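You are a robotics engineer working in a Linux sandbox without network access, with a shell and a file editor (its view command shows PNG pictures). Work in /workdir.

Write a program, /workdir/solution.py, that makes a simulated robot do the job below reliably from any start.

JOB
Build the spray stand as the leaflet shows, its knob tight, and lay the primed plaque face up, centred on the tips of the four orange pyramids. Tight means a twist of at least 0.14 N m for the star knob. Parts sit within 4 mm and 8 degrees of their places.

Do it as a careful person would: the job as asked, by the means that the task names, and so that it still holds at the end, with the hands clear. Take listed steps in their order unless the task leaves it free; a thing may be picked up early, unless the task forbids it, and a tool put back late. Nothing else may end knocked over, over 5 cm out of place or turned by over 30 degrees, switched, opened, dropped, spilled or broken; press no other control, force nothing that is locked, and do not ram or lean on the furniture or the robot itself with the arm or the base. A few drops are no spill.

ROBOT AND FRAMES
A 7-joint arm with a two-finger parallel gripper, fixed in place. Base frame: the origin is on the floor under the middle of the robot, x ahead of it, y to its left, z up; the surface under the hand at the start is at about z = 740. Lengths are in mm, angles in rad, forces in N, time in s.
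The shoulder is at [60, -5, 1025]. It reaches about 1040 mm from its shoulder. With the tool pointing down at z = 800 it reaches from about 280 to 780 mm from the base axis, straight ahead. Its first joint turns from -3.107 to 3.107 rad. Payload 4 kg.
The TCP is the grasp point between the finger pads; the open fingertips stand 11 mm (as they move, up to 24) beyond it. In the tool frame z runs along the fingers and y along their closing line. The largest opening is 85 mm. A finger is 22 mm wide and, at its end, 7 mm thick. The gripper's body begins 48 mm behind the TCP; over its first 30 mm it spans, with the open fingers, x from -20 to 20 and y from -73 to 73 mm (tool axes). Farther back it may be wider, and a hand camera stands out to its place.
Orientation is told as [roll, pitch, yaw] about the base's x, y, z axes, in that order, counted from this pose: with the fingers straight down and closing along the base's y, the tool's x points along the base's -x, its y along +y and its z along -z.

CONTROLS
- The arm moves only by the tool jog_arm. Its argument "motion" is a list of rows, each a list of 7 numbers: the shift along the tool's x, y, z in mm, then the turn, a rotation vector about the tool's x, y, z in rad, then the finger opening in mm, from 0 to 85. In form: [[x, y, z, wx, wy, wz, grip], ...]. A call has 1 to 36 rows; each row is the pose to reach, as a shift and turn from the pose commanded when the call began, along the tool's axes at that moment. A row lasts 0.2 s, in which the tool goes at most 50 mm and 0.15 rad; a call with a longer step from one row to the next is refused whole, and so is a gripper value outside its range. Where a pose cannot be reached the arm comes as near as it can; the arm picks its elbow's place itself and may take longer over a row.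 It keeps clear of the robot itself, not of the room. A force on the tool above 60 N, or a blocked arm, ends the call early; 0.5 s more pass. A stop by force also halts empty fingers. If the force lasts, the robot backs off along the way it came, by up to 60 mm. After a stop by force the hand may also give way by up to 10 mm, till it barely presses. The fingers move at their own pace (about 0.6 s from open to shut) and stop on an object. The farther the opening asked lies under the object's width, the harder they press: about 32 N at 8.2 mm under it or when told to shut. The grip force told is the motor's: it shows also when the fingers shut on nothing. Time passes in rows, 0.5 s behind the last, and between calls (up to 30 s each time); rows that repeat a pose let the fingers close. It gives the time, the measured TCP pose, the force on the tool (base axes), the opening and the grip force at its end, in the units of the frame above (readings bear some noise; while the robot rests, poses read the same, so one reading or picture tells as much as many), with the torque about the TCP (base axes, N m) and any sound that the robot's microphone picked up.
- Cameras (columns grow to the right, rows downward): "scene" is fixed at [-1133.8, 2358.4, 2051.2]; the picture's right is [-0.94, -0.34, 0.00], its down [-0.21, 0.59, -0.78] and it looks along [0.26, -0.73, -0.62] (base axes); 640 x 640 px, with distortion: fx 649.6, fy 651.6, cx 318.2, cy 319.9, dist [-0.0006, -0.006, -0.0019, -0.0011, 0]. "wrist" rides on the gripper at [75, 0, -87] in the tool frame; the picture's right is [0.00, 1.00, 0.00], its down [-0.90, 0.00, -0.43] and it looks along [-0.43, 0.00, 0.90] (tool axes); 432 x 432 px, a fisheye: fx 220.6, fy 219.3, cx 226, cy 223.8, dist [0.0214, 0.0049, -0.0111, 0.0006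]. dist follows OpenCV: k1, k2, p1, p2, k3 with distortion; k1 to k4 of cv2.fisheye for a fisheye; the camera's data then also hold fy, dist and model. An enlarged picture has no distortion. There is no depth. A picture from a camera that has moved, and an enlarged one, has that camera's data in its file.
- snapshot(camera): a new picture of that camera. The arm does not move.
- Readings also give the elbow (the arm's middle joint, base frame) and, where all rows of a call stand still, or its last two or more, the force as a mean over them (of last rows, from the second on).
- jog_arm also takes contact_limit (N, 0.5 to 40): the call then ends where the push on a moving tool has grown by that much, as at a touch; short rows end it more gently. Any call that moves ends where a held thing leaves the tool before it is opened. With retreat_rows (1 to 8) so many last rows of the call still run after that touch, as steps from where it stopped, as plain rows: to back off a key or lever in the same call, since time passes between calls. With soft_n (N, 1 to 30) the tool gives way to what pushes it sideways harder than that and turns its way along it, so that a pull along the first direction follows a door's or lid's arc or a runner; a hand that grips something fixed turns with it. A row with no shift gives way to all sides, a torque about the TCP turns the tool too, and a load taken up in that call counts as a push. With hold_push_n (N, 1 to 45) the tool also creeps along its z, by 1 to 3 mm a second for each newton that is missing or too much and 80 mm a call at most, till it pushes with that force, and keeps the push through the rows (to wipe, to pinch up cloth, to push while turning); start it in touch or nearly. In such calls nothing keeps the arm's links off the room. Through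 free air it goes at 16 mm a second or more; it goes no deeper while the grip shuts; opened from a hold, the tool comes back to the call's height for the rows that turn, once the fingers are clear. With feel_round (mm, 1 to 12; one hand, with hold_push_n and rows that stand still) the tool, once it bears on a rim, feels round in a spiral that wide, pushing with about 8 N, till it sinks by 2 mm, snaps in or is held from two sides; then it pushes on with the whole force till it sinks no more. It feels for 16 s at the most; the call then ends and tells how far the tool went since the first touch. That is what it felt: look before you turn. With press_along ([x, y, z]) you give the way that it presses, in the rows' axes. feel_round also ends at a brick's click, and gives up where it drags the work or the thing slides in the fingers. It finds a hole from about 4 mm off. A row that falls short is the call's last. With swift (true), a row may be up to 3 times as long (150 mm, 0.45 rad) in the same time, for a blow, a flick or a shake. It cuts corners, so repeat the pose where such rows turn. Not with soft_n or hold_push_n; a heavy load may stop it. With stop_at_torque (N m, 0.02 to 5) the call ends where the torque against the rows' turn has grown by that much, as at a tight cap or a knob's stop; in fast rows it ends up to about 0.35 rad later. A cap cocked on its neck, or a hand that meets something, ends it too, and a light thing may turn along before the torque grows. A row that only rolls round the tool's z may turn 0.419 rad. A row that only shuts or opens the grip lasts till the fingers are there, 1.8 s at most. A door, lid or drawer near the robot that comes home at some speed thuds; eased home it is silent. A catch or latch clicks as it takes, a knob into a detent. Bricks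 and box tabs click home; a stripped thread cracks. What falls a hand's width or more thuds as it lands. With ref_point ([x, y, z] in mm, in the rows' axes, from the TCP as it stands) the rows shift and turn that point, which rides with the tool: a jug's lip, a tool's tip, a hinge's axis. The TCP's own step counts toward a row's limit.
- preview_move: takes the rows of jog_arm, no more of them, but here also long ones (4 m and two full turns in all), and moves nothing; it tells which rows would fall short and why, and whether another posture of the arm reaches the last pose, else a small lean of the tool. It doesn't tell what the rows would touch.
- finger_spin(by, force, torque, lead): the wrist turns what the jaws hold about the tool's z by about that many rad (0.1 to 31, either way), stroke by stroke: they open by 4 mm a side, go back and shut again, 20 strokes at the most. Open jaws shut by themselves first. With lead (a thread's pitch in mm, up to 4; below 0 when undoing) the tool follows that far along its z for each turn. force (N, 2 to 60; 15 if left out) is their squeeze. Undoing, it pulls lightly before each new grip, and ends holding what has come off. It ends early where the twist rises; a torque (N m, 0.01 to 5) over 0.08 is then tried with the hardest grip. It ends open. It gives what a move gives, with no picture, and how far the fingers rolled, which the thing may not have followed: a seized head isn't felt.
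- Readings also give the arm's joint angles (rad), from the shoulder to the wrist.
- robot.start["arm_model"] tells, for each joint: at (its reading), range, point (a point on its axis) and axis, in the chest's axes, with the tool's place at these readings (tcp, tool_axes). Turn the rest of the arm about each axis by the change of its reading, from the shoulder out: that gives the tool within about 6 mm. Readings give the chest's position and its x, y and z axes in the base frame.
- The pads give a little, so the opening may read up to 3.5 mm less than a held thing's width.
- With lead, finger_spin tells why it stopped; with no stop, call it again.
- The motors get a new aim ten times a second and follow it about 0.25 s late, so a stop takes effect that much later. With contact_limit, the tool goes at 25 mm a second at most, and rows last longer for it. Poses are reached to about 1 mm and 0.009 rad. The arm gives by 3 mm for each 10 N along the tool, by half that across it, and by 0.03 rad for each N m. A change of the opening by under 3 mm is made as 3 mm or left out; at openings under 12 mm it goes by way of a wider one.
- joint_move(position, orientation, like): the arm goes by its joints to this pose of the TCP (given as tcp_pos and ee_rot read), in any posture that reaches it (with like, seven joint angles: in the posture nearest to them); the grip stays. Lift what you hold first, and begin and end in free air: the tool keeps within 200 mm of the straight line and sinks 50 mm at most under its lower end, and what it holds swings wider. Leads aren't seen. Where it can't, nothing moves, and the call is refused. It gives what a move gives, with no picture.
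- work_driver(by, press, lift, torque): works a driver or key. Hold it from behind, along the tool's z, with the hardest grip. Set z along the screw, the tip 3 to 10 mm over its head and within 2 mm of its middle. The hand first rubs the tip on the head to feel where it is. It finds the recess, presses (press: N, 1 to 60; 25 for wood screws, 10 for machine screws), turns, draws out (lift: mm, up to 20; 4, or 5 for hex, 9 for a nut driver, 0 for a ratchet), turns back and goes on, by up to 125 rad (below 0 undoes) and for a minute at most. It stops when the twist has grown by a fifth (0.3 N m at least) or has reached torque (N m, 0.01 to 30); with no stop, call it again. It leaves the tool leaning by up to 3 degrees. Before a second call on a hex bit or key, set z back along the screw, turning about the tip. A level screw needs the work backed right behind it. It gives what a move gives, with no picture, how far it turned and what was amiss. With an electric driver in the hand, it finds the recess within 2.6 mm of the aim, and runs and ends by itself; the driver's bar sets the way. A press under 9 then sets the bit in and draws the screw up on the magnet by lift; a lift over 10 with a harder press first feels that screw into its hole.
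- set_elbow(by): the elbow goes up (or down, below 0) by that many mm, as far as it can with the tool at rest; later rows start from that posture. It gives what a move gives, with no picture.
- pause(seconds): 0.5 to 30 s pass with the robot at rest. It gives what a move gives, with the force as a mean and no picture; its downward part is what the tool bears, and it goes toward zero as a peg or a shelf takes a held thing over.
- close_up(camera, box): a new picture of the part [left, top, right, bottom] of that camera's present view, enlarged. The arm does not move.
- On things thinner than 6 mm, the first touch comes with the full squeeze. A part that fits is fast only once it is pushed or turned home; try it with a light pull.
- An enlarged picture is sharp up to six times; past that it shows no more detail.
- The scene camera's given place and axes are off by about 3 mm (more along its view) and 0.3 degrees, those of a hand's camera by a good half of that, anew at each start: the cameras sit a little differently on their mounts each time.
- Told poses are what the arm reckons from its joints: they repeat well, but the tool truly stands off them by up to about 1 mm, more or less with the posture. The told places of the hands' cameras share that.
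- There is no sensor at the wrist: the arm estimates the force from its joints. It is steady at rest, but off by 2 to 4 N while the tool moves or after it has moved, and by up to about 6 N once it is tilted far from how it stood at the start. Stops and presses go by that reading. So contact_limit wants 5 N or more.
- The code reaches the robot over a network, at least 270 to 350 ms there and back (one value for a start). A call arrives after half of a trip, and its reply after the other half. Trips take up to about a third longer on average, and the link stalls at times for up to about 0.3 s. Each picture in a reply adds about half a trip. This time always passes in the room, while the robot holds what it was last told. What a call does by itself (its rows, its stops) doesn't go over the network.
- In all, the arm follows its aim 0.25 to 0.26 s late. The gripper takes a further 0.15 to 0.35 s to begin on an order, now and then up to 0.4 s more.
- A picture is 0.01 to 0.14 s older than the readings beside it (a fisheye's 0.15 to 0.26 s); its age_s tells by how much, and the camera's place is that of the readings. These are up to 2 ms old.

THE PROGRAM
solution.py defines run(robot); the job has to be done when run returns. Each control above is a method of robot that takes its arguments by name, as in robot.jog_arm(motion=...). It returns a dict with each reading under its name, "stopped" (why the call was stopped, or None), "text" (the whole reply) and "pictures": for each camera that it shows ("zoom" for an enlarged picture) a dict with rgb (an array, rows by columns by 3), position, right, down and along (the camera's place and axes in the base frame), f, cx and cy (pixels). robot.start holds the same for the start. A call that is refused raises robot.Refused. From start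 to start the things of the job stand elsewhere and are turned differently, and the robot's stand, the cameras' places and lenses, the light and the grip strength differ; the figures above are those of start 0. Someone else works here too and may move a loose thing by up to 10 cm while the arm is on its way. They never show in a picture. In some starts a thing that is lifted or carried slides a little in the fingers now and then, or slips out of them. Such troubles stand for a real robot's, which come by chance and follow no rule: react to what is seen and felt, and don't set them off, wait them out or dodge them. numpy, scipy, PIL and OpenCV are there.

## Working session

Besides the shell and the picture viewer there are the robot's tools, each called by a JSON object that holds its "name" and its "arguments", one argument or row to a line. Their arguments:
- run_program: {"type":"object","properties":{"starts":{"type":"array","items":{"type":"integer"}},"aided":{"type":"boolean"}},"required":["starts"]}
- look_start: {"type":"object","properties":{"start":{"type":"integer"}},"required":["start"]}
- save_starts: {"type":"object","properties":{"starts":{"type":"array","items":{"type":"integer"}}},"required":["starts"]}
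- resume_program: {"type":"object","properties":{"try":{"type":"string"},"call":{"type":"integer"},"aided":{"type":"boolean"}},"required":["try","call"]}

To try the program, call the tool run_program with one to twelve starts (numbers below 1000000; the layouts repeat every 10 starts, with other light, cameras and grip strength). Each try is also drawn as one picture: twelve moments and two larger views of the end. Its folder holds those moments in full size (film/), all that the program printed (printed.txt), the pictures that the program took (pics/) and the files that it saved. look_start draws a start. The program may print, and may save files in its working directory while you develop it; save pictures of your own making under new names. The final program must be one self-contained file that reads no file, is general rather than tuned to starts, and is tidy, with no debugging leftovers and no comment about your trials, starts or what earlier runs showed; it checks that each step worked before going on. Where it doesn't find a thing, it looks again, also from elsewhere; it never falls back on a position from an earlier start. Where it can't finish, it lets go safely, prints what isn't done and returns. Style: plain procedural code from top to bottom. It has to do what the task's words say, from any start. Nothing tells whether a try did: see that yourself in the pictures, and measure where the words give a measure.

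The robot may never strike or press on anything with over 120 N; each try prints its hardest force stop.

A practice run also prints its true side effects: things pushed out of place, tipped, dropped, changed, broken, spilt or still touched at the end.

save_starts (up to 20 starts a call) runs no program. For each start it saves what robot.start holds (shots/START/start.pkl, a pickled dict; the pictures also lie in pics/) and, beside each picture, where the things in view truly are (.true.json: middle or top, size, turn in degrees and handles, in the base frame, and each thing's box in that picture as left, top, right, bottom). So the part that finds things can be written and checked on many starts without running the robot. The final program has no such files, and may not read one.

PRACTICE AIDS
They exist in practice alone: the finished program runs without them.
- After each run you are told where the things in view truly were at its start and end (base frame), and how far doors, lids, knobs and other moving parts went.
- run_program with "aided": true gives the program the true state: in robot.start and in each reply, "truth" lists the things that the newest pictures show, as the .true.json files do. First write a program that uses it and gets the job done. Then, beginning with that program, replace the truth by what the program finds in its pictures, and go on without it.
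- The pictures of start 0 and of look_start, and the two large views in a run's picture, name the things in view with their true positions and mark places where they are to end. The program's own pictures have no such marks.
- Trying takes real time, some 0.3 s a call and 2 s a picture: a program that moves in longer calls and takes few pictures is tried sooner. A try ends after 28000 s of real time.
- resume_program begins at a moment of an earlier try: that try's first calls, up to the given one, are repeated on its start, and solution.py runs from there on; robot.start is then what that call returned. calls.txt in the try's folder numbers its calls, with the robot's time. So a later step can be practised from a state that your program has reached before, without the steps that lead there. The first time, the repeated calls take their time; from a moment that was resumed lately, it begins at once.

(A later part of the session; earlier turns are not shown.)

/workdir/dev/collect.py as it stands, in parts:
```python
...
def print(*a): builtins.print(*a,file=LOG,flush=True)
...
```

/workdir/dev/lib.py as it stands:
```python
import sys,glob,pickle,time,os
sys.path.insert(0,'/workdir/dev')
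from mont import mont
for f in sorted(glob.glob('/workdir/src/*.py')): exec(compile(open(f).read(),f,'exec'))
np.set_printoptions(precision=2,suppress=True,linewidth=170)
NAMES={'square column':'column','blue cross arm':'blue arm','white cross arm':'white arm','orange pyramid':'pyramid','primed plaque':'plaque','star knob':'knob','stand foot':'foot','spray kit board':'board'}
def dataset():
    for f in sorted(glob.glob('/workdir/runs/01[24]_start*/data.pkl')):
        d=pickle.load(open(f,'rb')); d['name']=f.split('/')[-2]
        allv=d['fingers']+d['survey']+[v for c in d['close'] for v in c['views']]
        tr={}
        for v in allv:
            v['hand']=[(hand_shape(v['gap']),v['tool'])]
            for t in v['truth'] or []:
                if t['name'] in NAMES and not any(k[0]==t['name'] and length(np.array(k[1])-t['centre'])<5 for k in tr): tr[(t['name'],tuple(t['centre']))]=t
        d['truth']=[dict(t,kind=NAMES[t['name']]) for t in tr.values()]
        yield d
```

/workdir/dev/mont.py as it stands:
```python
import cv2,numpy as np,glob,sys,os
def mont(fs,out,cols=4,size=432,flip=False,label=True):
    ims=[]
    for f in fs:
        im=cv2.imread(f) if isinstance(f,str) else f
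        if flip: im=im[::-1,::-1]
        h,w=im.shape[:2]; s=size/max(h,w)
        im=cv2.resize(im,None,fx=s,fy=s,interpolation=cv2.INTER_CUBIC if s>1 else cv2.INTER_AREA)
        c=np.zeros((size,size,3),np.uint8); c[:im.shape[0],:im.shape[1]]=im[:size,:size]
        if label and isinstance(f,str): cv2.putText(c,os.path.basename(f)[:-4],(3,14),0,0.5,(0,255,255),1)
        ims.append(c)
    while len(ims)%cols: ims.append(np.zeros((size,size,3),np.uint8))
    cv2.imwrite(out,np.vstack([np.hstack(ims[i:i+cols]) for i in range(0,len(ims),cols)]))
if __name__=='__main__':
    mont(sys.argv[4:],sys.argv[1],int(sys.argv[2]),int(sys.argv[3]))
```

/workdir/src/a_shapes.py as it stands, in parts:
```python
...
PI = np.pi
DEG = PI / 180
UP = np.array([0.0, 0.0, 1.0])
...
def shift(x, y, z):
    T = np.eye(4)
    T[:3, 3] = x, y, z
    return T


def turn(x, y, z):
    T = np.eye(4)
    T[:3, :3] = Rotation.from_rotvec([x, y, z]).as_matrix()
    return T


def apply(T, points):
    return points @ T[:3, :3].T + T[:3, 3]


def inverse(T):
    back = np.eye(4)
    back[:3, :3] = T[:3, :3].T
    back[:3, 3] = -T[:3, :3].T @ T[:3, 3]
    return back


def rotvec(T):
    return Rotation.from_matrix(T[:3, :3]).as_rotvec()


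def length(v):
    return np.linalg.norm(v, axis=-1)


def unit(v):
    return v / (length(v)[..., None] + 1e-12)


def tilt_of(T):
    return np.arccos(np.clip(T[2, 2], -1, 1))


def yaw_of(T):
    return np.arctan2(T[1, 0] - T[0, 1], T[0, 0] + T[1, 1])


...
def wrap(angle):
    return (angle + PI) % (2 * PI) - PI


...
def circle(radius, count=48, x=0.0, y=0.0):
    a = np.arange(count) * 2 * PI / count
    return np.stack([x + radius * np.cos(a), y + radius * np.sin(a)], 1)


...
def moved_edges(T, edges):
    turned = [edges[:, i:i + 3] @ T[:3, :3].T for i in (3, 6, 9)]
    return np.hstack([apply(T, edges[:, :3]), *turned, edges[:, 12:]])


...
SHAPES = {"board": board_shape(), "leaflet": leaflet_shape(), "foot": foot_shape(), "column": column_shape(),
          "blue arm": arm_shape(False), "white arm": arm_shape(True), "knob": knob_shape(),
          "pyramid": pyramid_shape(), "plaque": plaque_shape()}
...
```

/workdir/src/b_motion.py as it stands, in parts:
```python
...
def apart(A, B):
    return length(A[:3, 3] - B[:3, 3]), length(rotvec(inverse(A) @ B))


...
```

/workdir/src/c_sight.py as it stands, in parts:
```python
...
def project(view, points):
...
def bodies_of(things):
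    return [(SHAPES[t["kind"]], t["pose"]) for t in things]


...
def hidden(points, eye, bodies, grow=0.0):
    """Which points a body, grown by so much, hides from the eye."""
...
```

```bash
cd /workdir; cat > dev/t_ortho.py <<'E'
exec(open('/workdir/dev/lib.py').read())
ims=[]
for d in dataset():
    foot=[t for t in d['truth'] if t['kind']=='foot'][0]; F=shift(*foot['centre'][:2],755)@turn(0,0,foot['yaw']*DEG)
    col=[t for t in d['truth'] if t['kind']=='column'][0]
    v=min(d['survey'],key=lambda v: length(v['pose'][:2,3]-col['centre'][:2]))
    g=np.moveaxis(np.mgrid[-120:121,-120:121],0,-1)*2.5+v['pose'][:2,3]
    P=np.concatenate([g,np.full(g.shape[:2]+(1,),780.)],-1)
    u=project(v,P).astype(np.float32)
    im=cv2.remap(v['rgb'],u[...,0],u[...,1],cv2.INTER_LINEAR)
    bg=cv2.medianBlur(im,41)
    l=np.log(cv2.GaussianBlur(im.astype(np.float32),(0,0),1.2)+4)-np.log(cv2.GaussianBlur(bg.astype(np.float32),(0,0),2)+4)
    f=np.stack([l.mean(-1)/0.15,(l[...,0]-l[...,2])/0.06,(l[...,0]-2*l[...,1]+l[...,2])/0.04],-1)
    s=np.clip(length(f)/2.5,0,1)
    ims+=[im[...,::-1].copy(),np.clip(128+f*40,0,255).astype(np.uint8),cv2.cvtColor((s*255).astype(np.uint8),cv2.COLOR_GRAY2BGR)]
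mont(ims,'pics/a.png',6,280)
E
python3 dev/t_ortho.py
```

```text
(no output)
```

View /workdir/pics/a.png

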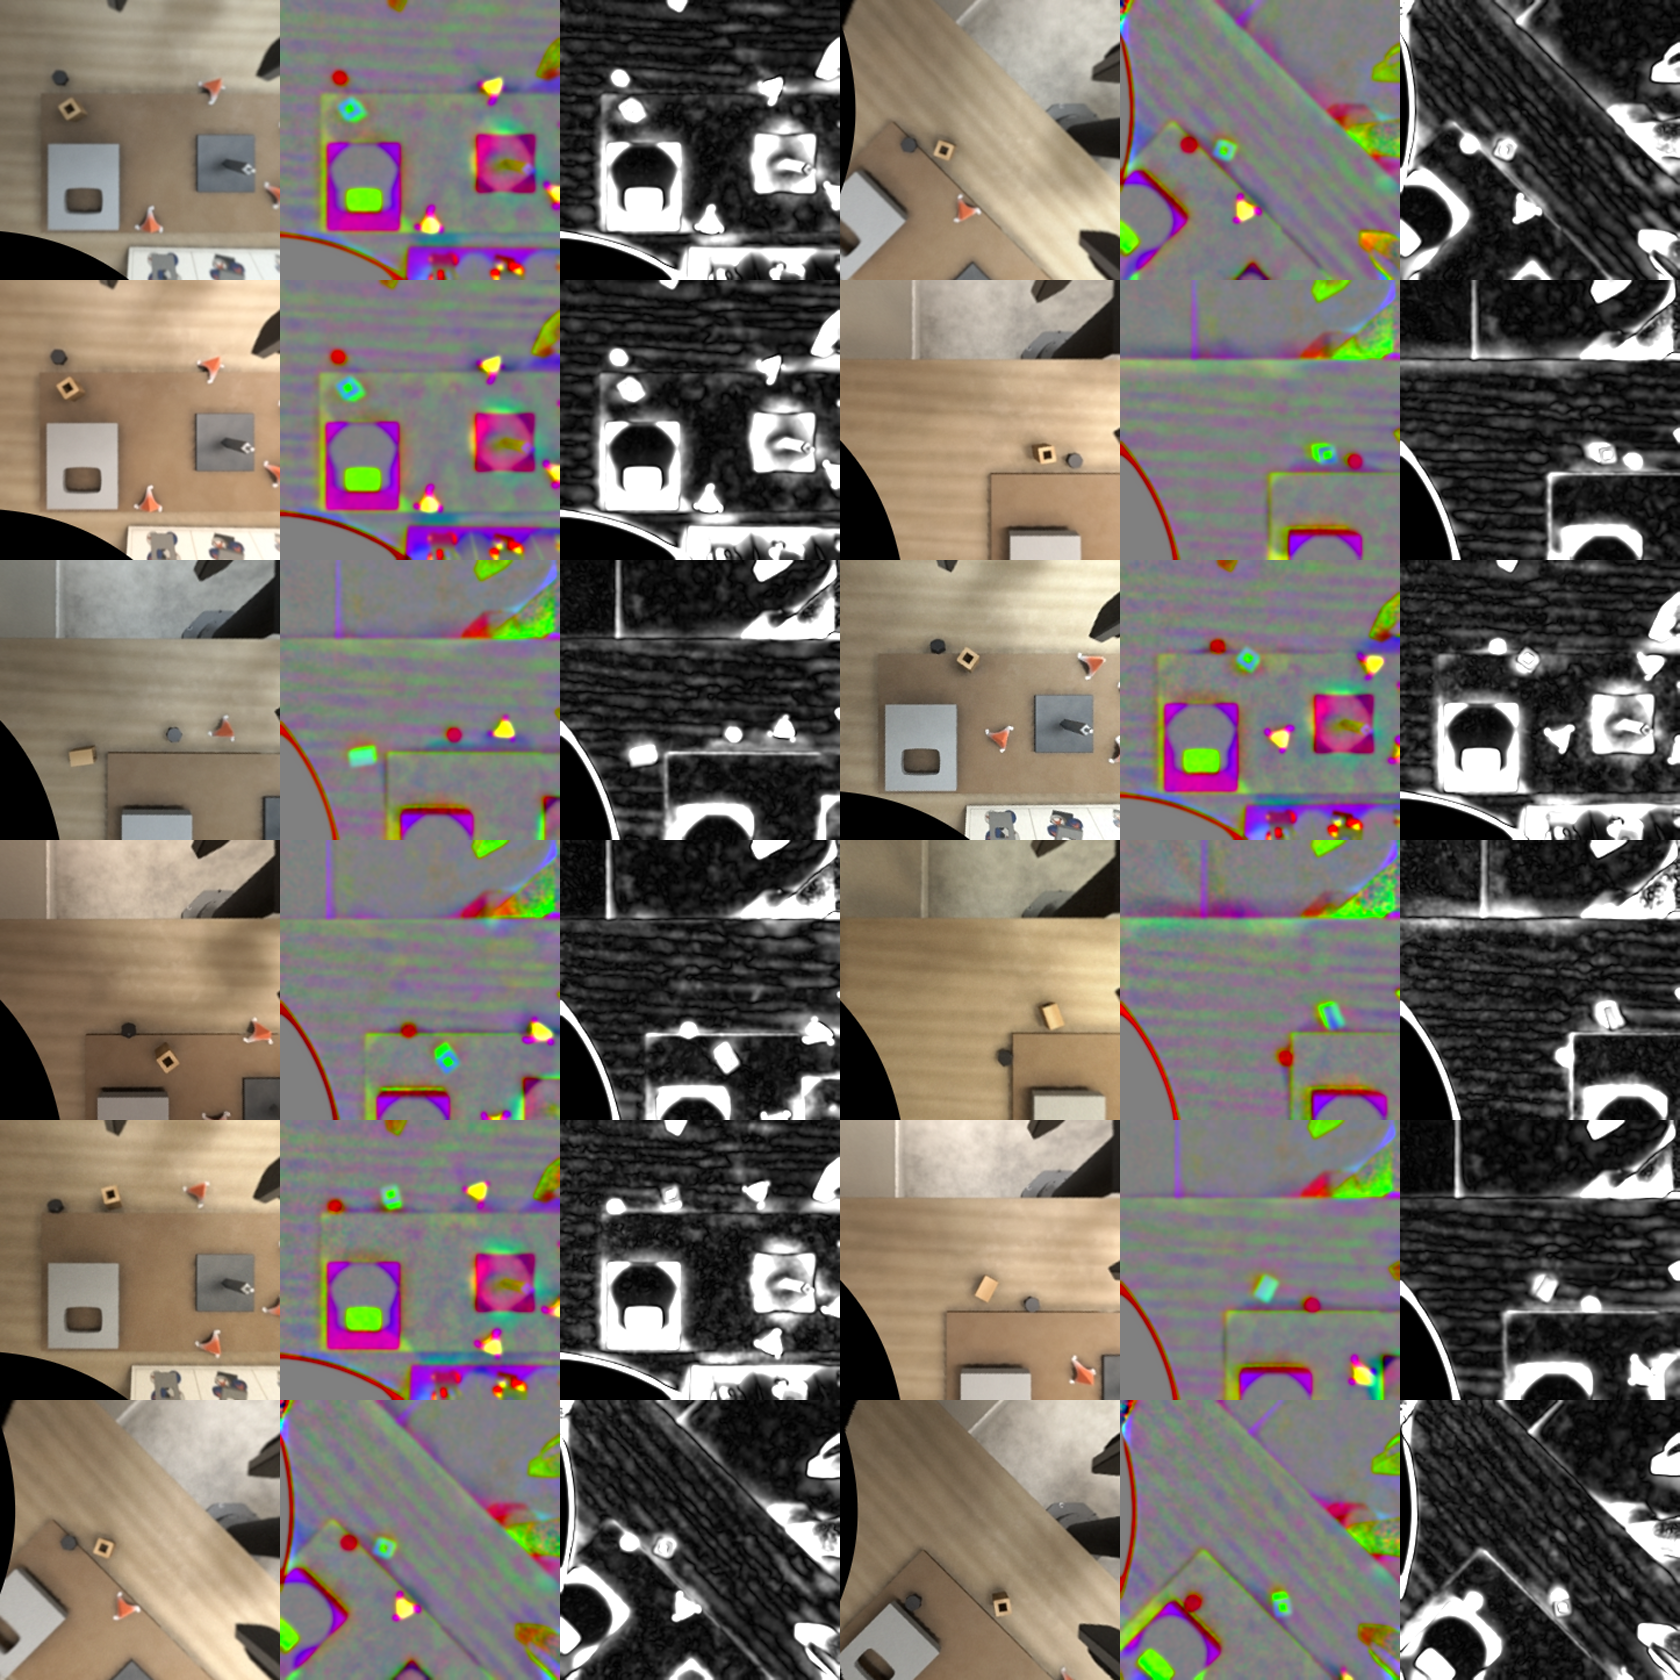

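```bash
cd /workdir; cat > src/d_fit.py <<'E'


# ---------------------------------------------------------------- fitting edges

FREE = np.array([30, 30, 30, 1, 1, 1])
FLAT = np.array([30, 30, 0.02, 2e-4, 2e-4, 1])
BIN, TURNS = 5, 8


def sample(image, pixels):
    return cv2.remap(image, pixels.astype(np.float32), None, cv2.INTER_LINEAR, borderMode=cv2.BORDER_REPLICATE)


def slopes(view):
    """The picture's gradients along its columns and rows, in units of its grain."""
    if "slopes" not in view:
        image = cv2.GaussianBlur(np.sqrt(view["rgb"].astype(np.float32) + 4), (0, 0), 0.7 if "dist" in view else 1.2)
        gx, gy = cv2.Sobel(image, -1, 1, 0) / 8, cv2.Sobel(image, -1, 0, 1) / 8
        grain = 0.012 + np.median(np.hypot(length(gx), length(gy)))
        view["slopes"] = gx / grain, gy / grain
    return view["slopes"]


def contrast(gx, gy, nx, ny):
    return np.maximum(0, length(gx * nx + gy * ny) - 0.7 * length(gx * ny - gy * nx))


def seen_edges(view, shape, T, blockers=None):
    """The edge points that show: place, pixel, the edge's normal in the picture, and weight."""
    edges, eye = moved_edges(T, shape["edges"]), view["pose"][:3, 3]
    toward = unit(eye - edges[:, :3])
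    a, b = (edges[:, 6:9] * toward).sum(1), (edges[:, 9:12] * toward).sum(1)
    keep = np.where(edges[:, 12] > 0, a * b < 0, np.maximum(a, b) > 0.1)
    pixels = project(view, edges[:, :3])
    keep &= (pixels > 3).all(1) & (pixels < np.array(view["rgb"].shape[1::-1]) - 4).all(1)
    if blockers is not None:
        points = edges[keep, :3]
        keep[keep] = ~hidden(points, eye, [(shape, T)], -0.7) & ~hidden(points, eye, blockers, 0.3)
    points, along, pixels = edges[keep, :3], edges[keep, 3:6], pixels[keep]
    tangent = unit(project(view, points + 0.1 * along) - pixels)
    return points, pixels, tangent[:, ::-1] * [1, -1], length(np.cross(along, toward[keep]))


def match_edges(view, shape, T, blockers, reach):
    """For each edge point that shows: how its motion shifts it, how far off (mm) the picture's edge is, and how clear."""
    points, pixels, normals, weights = seen_edges(view, shape, T, blockers)
    if not len(points):
        return np.zeros((0, 6)), np.zeros(0), np.zeros(0), np.zeros(0)
    rates = np.stack([((project(view, points + d) - pixels) * normals).sum(1) for d in np.eye(3) * 0.1], 1) * 10
    scale = length(rates)
    span = max(2.0, reach * np.median(scale))
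    steps = np.arange(-int(span) - 6, int(span) + 7)
    across = pixels[:, None] + steps[:, None] * normals[:, None]
    profile = contrast(*(sample(g, across) for g in slopes(view)), normals[:, None, :1], normals[:, None, 1:])
    left, middle, right = profile[:, 4:-6], profile[:, 5:-5], profile[:, 6:-4]
    clear = np.maximum(0, middle - np.minimum(profile[:, :-10], profile[:, 10:]) - 0.6)
    clear = clear / (clear + 1.5) * ((middle >= left) & (middle > right))
    off = steps[5:-5] + (right - left) / np.maximum(2 * (2 * middle - left - right), 1e-6)
    rows, best = np.arange(len(points)), (clear * np.exp(-(steps[5:-5] / span) ** 2)).argmax(1)
    clear = clear[rows, best]
    rates /= scale[:, None]
    levers = np.hstack([rates, np.cross(points - apply(T, shape["middle"]), rates)])
    return levers, np.where(clear > 0, off[rows, best] / scale, 0), clear, weights


def fit(shape, T, views, things=(), loose=FREE, axes=np.eye(4), reaches=(4, 3, 2, 1.5, 1, 0.7, 0.7), prior=None):
    """Shift and turn the shape till its edges lie on those in the pictures.

    It may leave the prior pose by about `loose`, along and about `axes`. Returns the
    pose, the share of its edges that were found, and the evidence that they give.
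    """
    prior = T if prior is None else prior
    stiffness = np.kron(np.eye(2), axes[:3, :3].T) / loose[:, None]
    for reach in (*reaches, None):
        found = [match_edges(v, shape, T, v["hand"] + bodies_of(things), reach or 1.0) for v in views]
        levers, off, clear, weights = (np.concatenate(column) for column in zip(*found))
        if reach is None:
            break
        middle = apply(T, shape["middle"])
        drift = np.hstack([middle - apply(prior, shape["middle"]), rotvec(T @ inverse(prior))])
        step = np.zeros(6)
        for _ in range(3):
            w = weights * clear ** 2 / (1 + ((off - levers @ step) / (0.35 * reach)) ** 2)
            step = np.linalg.solve((levers.T * w) @ levers + stiffness.T @ stiffness,
                                   levers.T @ (w * off) - stiffness.T @ stiffness @ drift)
        T = shift(*middle + step[:3]) @ turn(*step[3:]) @ shift(*-middle) @ T
    hits = np.minimum(1, 2 * clear) * np.exp(-(off / (0.55 + shape["radius"] / 300)) ** 2)
    return T, weights @ hits / (weights.sum() + 10), weights @ (hits - 0.35)


def edge_maps(view):
    """Coarse maps of the picture's edges, one for each of several directions."""
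    if "maps" not in view:
        maps = []
        for a in np.arange(TURNS) * PI / TURNS:
            edge_map = contrast(*slopes(view), np.float32(np.cos(a)), np.float32(np.sin(a)))
            edge_map = np.maximum(0, edge_map - cv2.GaussianBlur(edge_map, (0, 0), 4) - 0.5)
            edge_map = cv2.dilate(edge_map / (edge_map + 1.5), np.ones((BIN, BIN)))
            maps.append(cv2.GaussianBlur(edge_map, (0, 0), 0.7 * BIN)[::BIN, ::BIN])
        view["maps"] = np.array(maps)
    return view["maps"]


def search(shape, poses, shifts, views):
    """For each pose the best of the shifts; (score, pose) pairs, best first."""
    middle, tables = apply(poses[0], shape["middle"]), []
    for view in views:
        cells = np.rint((project(view, middle + shifts) - project(view, middle)) / BIN).astype(int)
        wide = min(np.abs(cells).max(), 40)
        padded = np.pad(edge_maps(view) - 0.15, ((0, 0), (wide, wide + 1), (wide, wide + 1)))
        windows = np.lib.stride_tricks.sliding_window_view(padded, (2 * wide + 1,) * 2, (1, 2))
        tables.append((view, windows, np.clip(cells + wide, 0, 2 * wide)))
    results = []
    for T in poses:
        scores = 0
        for view, windows, cells in tables:
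            _, pixels, normals, weights = (column[::2] for column in seen_edges(view, shape, T))
            u, v = np.rint(pixels / BIN).astype(int).T
            k = np.rint(np.arctan2(normals[:, 1], normals[:, 0]) * TURNS / PI).astype(int) % TURNS
            scores = scores + np.tensordot(weights.astype(np.float32), windows[k, v, u], 1)[cells[:, 1], cells[:, 0]]
        results.append((scores.max(), shift(*shifts[scores.argmax()]) @ T))
    return sorted(results, key=lambda r: -r[0])


def mismatch(shape, A, B):
    """Distance and angle between two poses of a shape, its symmetry aside."""
    distance = length(apply(A, shape["middle"]) - apply(B, shape["middle"]))
    return distance, min(apart(A @ twin, B)[1] for twin in shape["twins"])


def best_fit(shape, poses, shifts, views, things, count=5, **options):
    """Search, then fit the best few poses that differ from each other."""
    seeds = []
    for _, T in search(shape, poses, shifts, views)[:40 * count]:
        if len(seeds) < count and all((np.array(mismatch(shape, T, S)) > (6, 0.3)).any() for S in seeds):
            seeds.append(T)
    return max((fit(shape, T, views, things, **options) for T in seeds), key=lambda f: f[2])


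def lattice(*axes):
    return np.stack(np.meshgrid(*axes), -1).reshape(-1, len(axes))


def with_up(shape, up, yaw, middle):
    """The pose of a shape with this direction of its own pointing up."""
    axis = unit(np.cross(up, UP) + [1e-6, 0, 0])
    tipped = turn(*axis * np.arccos(np.clip(up[2], -1, 1)))
    return shift(*middle) @ turn(0, 0, yaw) @ tipped @ shift(*-shape["middle"])


def locate(kind, guess, views, things):
    """The pose of a part near the guess and the share of its edges found there."""
    shape = SHAPES[kind]
    middle, across = apply(guess, shape["middle"]), np.arange(-24, 25, 1.5)
    shifts = lattice(across, across, np.arange(-18, 31, 3))
    if shape["radius"] > 60:
        yaws = yaw_of(guess) + np.arange(-12, 13, 2) * DEG
    else:
        yaws = np.arange(0, 360, 6) * DEG
    poses = [with_up(shape, UP, yaw, middle) for yaw in yaws if yaw - yaws[0] < yaw_of(shape["twins"][1 % len(shape["twins"])]) % (2 * PI) or len(shape["twins"]) == 1]
    best = best_fit(shape, poses, shifts, views, things, 3)
    if best[1] < SURE:
        k = np.arange(170) + 0.5
        ups = np.column_stack([circle(1, 377)[(k.astype(int) * 144) % 377] * np.sqrt(1 - (1 - k / 85) ** 2)[:, None], 1 - k / 85])
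        ups = [up for up in ups if np.argmax([apply(twin, up) @ [0.5, 0.2, 0.8] for twin in shape["twins"]]) == 0]
        poses = [with_up(shape, up, yaw, middle) for up in ups for yaw in np.arange(0, 360, 15) * DEG]
        best = max(best, best_fit(shape, poses, shifts, views, things, 8), key=lambda f: f[2])
    return best[:2]


SURE = 0.7
E
cat >> dev/lib.py <<'E'
def overlay(view,shape,T,things=(),k=1,gamma=0.7):
    im=cv2.resize(view['rgb'][...,::-1],None,fx=k,fy=k,interpolation=cv2.INTER_CUBIC); im=(255*(im/255.)**gamma).astype(np.uint8)
    bl=view['hand']+bodies_of(things)
    _,px,_,_=seen_edges(view,shape,T,bl); _,off,clear,_=match_edges(view,shape,T,bl,1.0)
    hits=np.minimum(1,2*clear)*np.exp(-(off/(0.55+shape['radius']/300))**2)
    for (u,v),h in zip((px+.5)*k-.5,hits): cv2.circle(im,(int(round(u*8)),int(round(v*8))),8,(0,255,0) if h>.5 else (0,0,255),-1,cv2.LINE_AA,3)
    return im
def label(im,s): cv2.putText(im,s,(3,16),0,0.55,(0,0,0),3); cv2.putText(im,s,(3,16),0,0.55,(0,255,255),1); return im
E
cat > dev/t_fit.py <<'E'
exec(open('/workdir/dev/lib.py').read())
kinds=sys.argv[1].split(','); ims=[]; rng=np.random.default_rng(0)
for d in dataset():
    for c in d['close']:
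        if c['kind'] not in kinds: continue
        t=c['truth']; sh=SHAPES[c['kind']]; t0=time.time()
        G=c['guess']@turn(0,0,rng.normal(0,.05))
        T,q=locate(c['kind'],G,c['views'],[])
        P=apply(T,sh['corners']); 
        ref=apply(T,np.array([5.7,0,23.5])) if c['kind']=='pyramid' else apply(T,(sh['corners'].min(0)+sh['corners'].max(0))/2)
        n=len(sh['twins']) if c['kind']!='column' else 4
        dy=wrap((yaw_of(T)-t['yaw']*DEG)*n)/n
        if c['kind']=='pyramid': ref=apply(T@turn(0,0,t['yaw']*DEG-yaw_of(T)+dy),np.array([5.7,0,23.5]))
        print(d['name'][9:],c['kind'],'q %.2f'%q,ref-t['centre'],'yaw %.1f tilt %.1f/%d low %.1f'%(dy/DEG,tilt_of(T)/DEG,t['tilt'],P[:,2].min()),'%.1fs'%(time.time()-t0))
        ims.append((q,label(overlay(c['views'][0],sh,T),'%s %.2f'%(d['name'][9:],q))))
ims.sort(key=lambda x:x[0])
mont([i for q,i in ims][:12],'pics/a.png',4,432)
E
python3 dev/t_fit.py column,knob
```

```text
10 column q 0.90 [0.55 2.14 0.03] yaw 0.1 tilt 0.3/0 low 754.9 0.3s
10 knob q 0.78 [0.33 1.99 0.89] yaw 0.4 tilt 1.8/0 low 740.4 0.3s
18 column q 0.82 [2.51 0.1  1.79] yaw -0.2 tilt 0.3/0 low 741.7 0.2s
18 knob q 0.78 [ 1.49 -0.26  2.49] yaw 1.1 tilt 2.7/0 low 756.7 0.2s
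20 column q 0.85 [-0.12 -1.74  1.29] yaw 0.1 tilt 0.1/0 low 756.3 0.3s
20 knob q 0.81 [-0.73 -1.58  1.85] yaw -0.7 tilt 1.2/0 low 741.5 0.2s
21 knob q 0.81 [-0.56  0.49  1.82] yaw -0.4 tilt 1.7/0 low 741.3 0.2s
21 column q 0.89 [-0.04  0.66  0.53] yaw -0.1 tilt 0.3/0 low 740.4 0.3s
22 knob q 0.75 [-1.02  2.13  0.28] yaw 5.7 tilt 0.9/0 low 740.0 0.2s
22 column q 0.81 [-0.8   2.5  -0.08] yaw -2.0 tilt 90.1/90 low 739.6 0.8s
23 column q 0.91 [ 2.62 -2.75  2.06] yaw 0.4 tilt 0.2/0 low 757.0 0.2s
23 knob q 0.70 [ 1.86 -2.82  2.59] yaw 4.0 tilt 24.4/25 low 739.6 0.9s
24 column q 0.89 [0.33 0.97 4.48] yaw 0.4 tilt 0.2/0 low 759.4 0.2s
24 knob q 0.61 [-0.34  1.29  4.57] yaw 17.3 tilt 57.9/58 low 742.9 0.9s
25 column q 0.74 [-0.21  1.23  3.18] yaw 0.1 tilt 90.3/90 low 743.0 0.8s
25 knob q 0.66 [-0.37  0.78  3.32] yaw 1.2 tilt 33.3/33 low 739.8 0.9s
26 column q 0.88 [ 0.26  1.35 -0.91] yaw -0.1 tilt 0.3/0 low 739.0 0.2s
26 knob q 0.71 [ 0.41  0.93 -0.98] yaw 1.3 tilt 24.8/26 low 736.9 0.9s
27 knob q 0.78 [-1.15 -0.54 -0.4 ] yaw -0.4 tilt 2.3/0 low 738.9 0.2s
27 column q 0.77 [-1.31 -0.84 -1.08] yaw 1.4 tilt 89.0/90 low 738.3 0.9s
28 column q 0.85 [ 0.95 -2.34 -0.79] yaw -0.0 tilt 0.2/0 low 739.1 0.3s
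28 knob q 0.80 [ 0.06 -2.39 -0.11] yaw 6.7 tilt 0.2/0 low 754.8 0.2s
29 column q 0.90 [ 1.05 -1.81  1.3 ] yaw 0.0 tilt 0.1/0 low 741.3 0.3s
29 knob q 0.81 [ 0.43 -2.14  1.99] yaw 0.6 tilt 2.8/0 low 756.2 0.2s
```

View /workdir/pics/a.png

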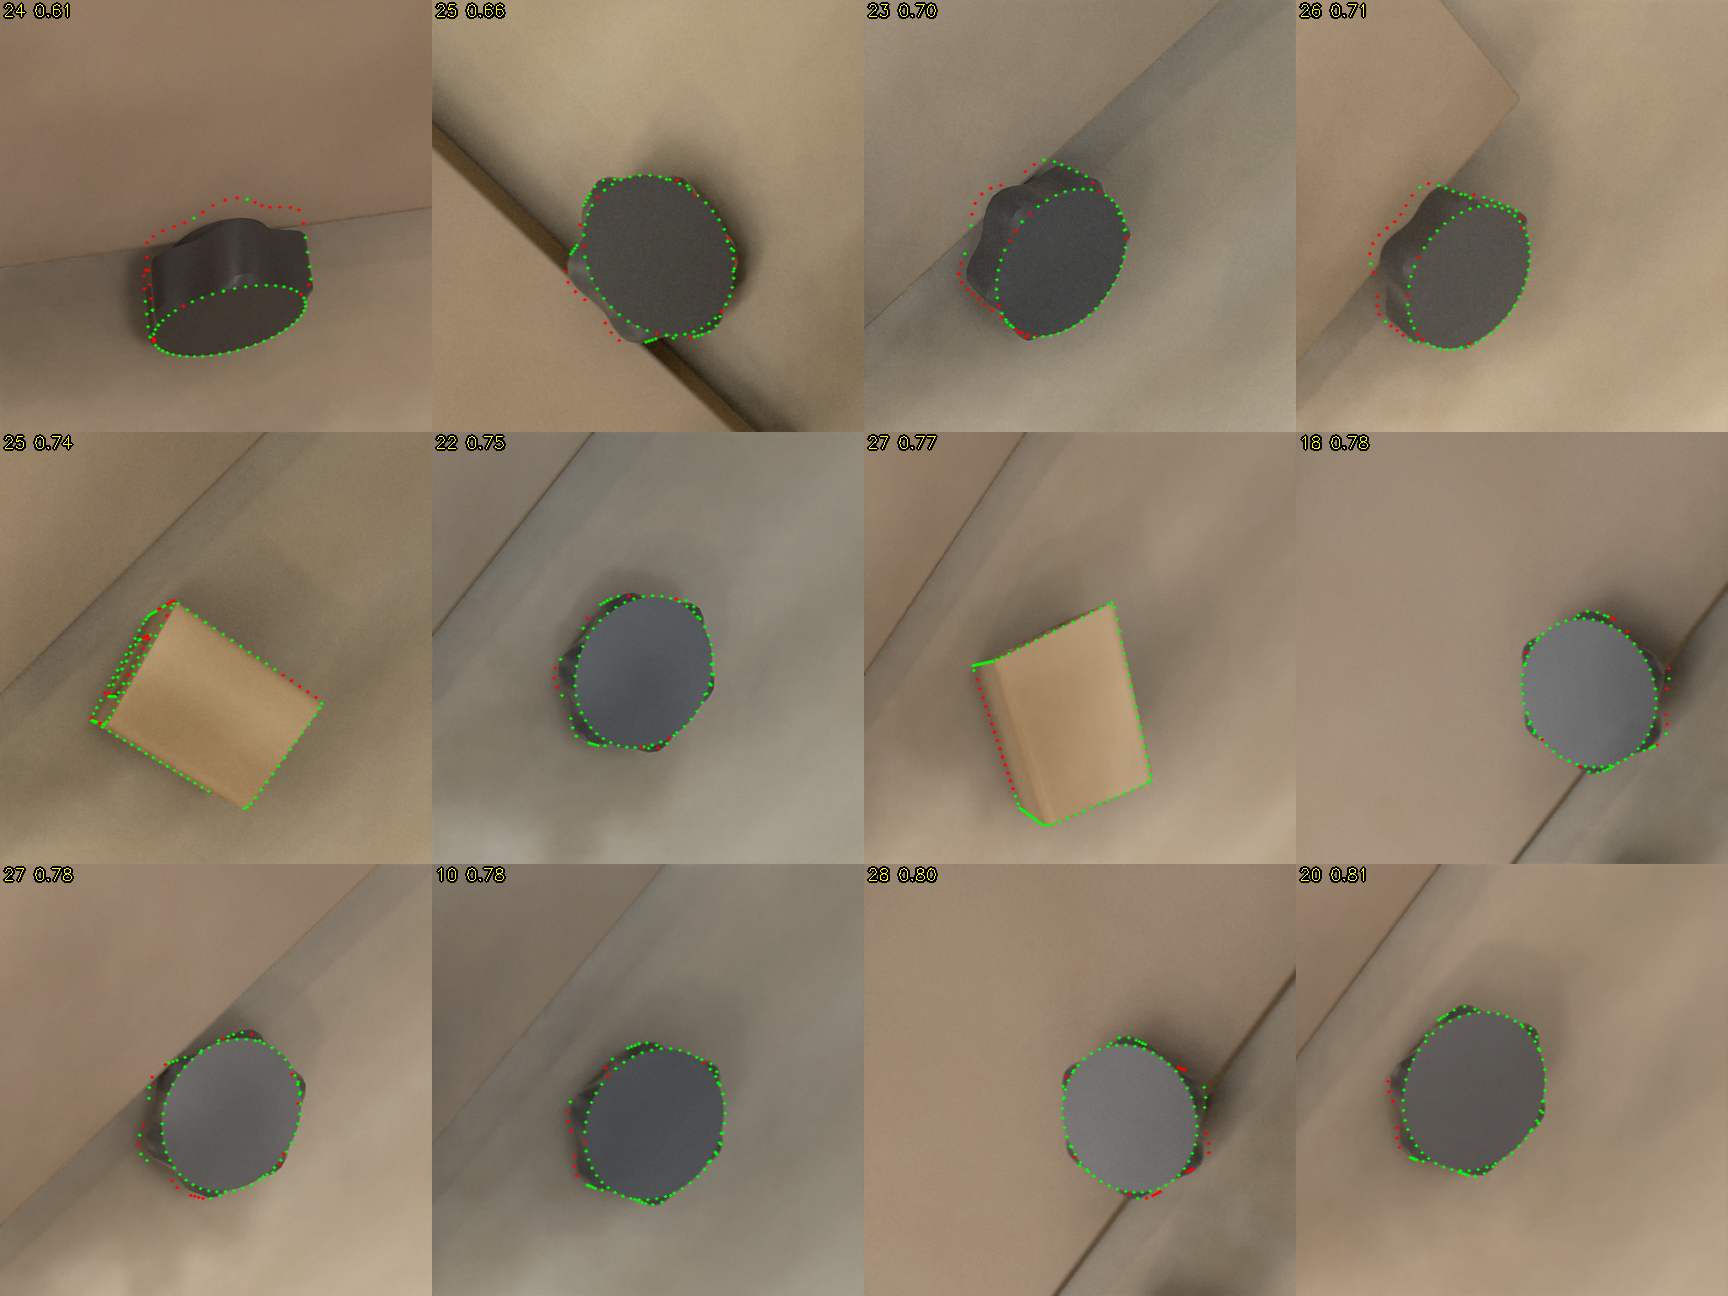

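```bash
cd /workdir; python3 - <<'E'
exec(open('/workdir/dev/lib.py').read())
ims=[];f=[]
for d in dataset():
    n=d['name'][9:]
    if n in('24','23'):
        for c in d['close']:
            if c['kind']=='knob':
                for v in c['views']:
                    im=v['rgb'][...,::-1]; u=project(v,apply(locate('knob',c['guess'],c['views'],[])[0],np.array([0,0,9.]))).astype(int)
                    ims.append((255*(im[u[1]-110:u[1]+110,u[0]-110:u[0]+110]/255.)**0.55).astype(np.uint8))
    if n in('20','24'): f+=[(255*(v['rgb'][...,::-1]/255.)**0.55).astype(np.uint8) for v in d['fingers']]
mont(ims+f,'pics/a.png',4,440)
E
```

```text
(no output)
```

View /workdir/pics/a.png

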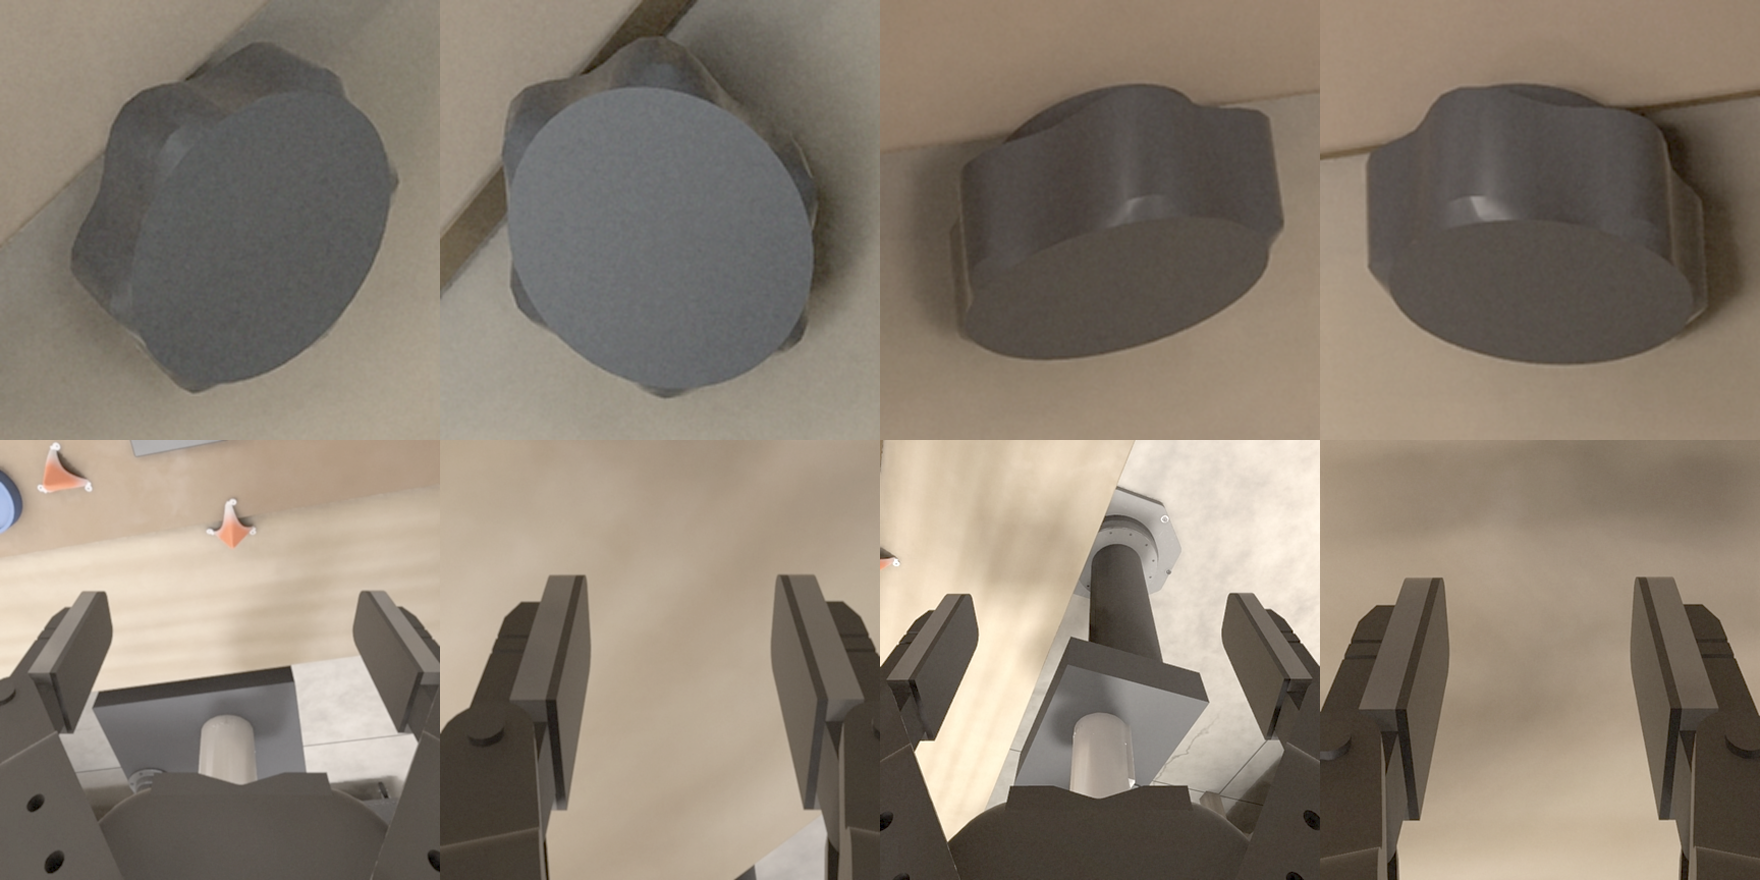

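```bash
cd /workdir; python3 dev/t_fit.py pyramid | awk '{print}' | sort -k4 -n | awk 'NR<=10 || NR%6==0'; cp pics/a.png pics/b.png; python3 dev/t_fit.py "foot,plaque,blue arm,white arm" | sort -k2,2 -s | awk 'NR%3==0'; python3 - <<'E'
import cv2,numpy as np
a=cv2.imread('/workdir/pics/a.png'); b=cv2.imread('/workdir/pics/b.png')
cv2.imwrite('/workdir/pics/a.png',np.vstack([b[:864],a[:864]]))
E
```

```text
24 pyramid q 0.47 [ 6.42 -4.74 -1.16] yaw -2.3 tilt 16.6/20 low 742.8 1.4s
22 pyramid q 0.52 [-3.29  4.63 -2.3 ] yaw 0.5 tilt 3.5/0 low 735.4 1.4s
20 pyramid q 0.53 [1.39 3.73 1.2 ] yaw 1.2 tilt 20.3/19 low 739.1 1.4s
22 pyramid q 0.53 [-3.37  3.76  1.54] yaw 3.0 tilt 10.3/20 low 747.8 1.4s
10 pyramid q 0.54 [ 6.67  1.78 -0.12] yaw 2.1 tilt 8.8/19 low 740.9 1.3s
21 pyramid q 0.54 [-2.01  4.93 -1.32] yaw 0.5 tilt 5.9/0 low 750.3 1.4s
29 pyramid q 0.55 [ 7.24 -4.81  3.76] yaw 0.1 tilt 8.6/19 low 744.4 1.4s
25 pyramid q 0.56 [-0.84  0.96 -1.16] yaw 0.5 tilt 8.9/0 low 748.7 1.4s
24 pyramid q 0.57 [-5.28 -2.31 -0.75] yaw -0.2 tilt 14.3/0 low 747.0 1.4s
26 pyramid q 0.57 [-0.74 -0.15 -0.09] yaw -0.7 tilt 5.6/0 low 752.4 1.3s
28 pyramid q 0.58 [ 3.04 -4.08 -0.78] yaw 1.6 tilt 10.4/0 low 747.2 1.3s
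28 pyramid q 0.60 [ 0.71 -2.49 -0.9 ] yaw -0.4 tilt 10.0/0 low 747.3 1.3s
22 pyramid q 0.61 [-4.3   0.73 -0.02] yaw -1.0 tilt 4.4/0 low 752.8 1.4s
23 pyramid q 0.62 [ 0.1  -2.97  1.26] yaw -1.0 tilt 9.6/0 low 751.1 1.4s
24 pyramid q 0.64 [-3.51  2.49  4.98] yaw 0.5 tilt 0.1/0 low 759.4 1.4s
21 pyramid q 0.67 [-2.39  3.25  1.05] yaw -0.0 tilt 0.7/0 low 755.3 1.4s
27 pyramid q 0.70 [-2.59  0.53 -0.15] yaw -0.1 tilt 0.3/0 low 754.1 1.3s
20 blue arm q 0.53 [ 2.49 -1.02 -2.31] yaw 0.4 tilt 2.2/0 low 748.0 2.2s
23 blue arm q 0.50 [ 5.23 -1.31 -2.11] yaw 0.2 tilt 1.7/0 low 749.3 2.3s
26 blue arm q 0.41 [-0.24 -0.25 -4.64] yaw -0.3 tilt 12.5/0 low 736.2 2.3s
29 blue arm q 0.48 [ 2.36 -1.24 -0.45] yaw -0.5 tilt 5.0/0 low 745.4 2.4s
20 foot q 0.55 [-0.6  -1.44  2.07] yaw -0.2 tilt 0.3/0 low 756.2 1.1s
23 foot q 0.62 [5.24 1.52 0.36] yaw -0.4 tilt 1.0/0 low 753.5 1.1s
26 foot q 0.59 [-0.85  1.8  -0.6 ] yaw -0.4 tilt 0.7/0 low 752.8 1.0s
29 foot q 0.76 [ 3.24 -1.54 -1.51] yaw 0.0 tilt 0.4/0 low 752.5 0.3s
20 plaque q 0.67 [ 0.65 -1.49  1.62] yaw 0.1 tilt 0.2/0 low 775.7 3.2s
23 plaque q 0.71 [ 3.36 -2.51  2.36] yaw 0.0 tilt 0.4/0 low 776.1 0.3s
26 plaque q 0.65 [ 0.42  1.41 -0.96] yaw -0.1 tilt 0.4/0 low 772.8 3.1s
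29 plaque q 0.68 [ 1.41 -2.15  2.16] yaw 0.1 tilt 0.6/0 low 775.7 3.2s
20 white arm q 0.47 [ 2.98 -1.01  0.2 ] yaw -0.3 tilt 3.2/0 low 750.4 2.4s
23 white arm q 0.71 [4.33 0.18 2.19] yaw 0.0 tilt 0.4/0 low 756.9 0.3s
26 white arm q 0.41 [-0.25  1.35 -3.21] yaw -0.5 tilt 2.7/0 low 746.8 2.4s
29 white arm q 0.43 [ 1.95 -2.59 -1.22] yaw -0.2 tilt 9.6/0 low 743.7 2.4s
```

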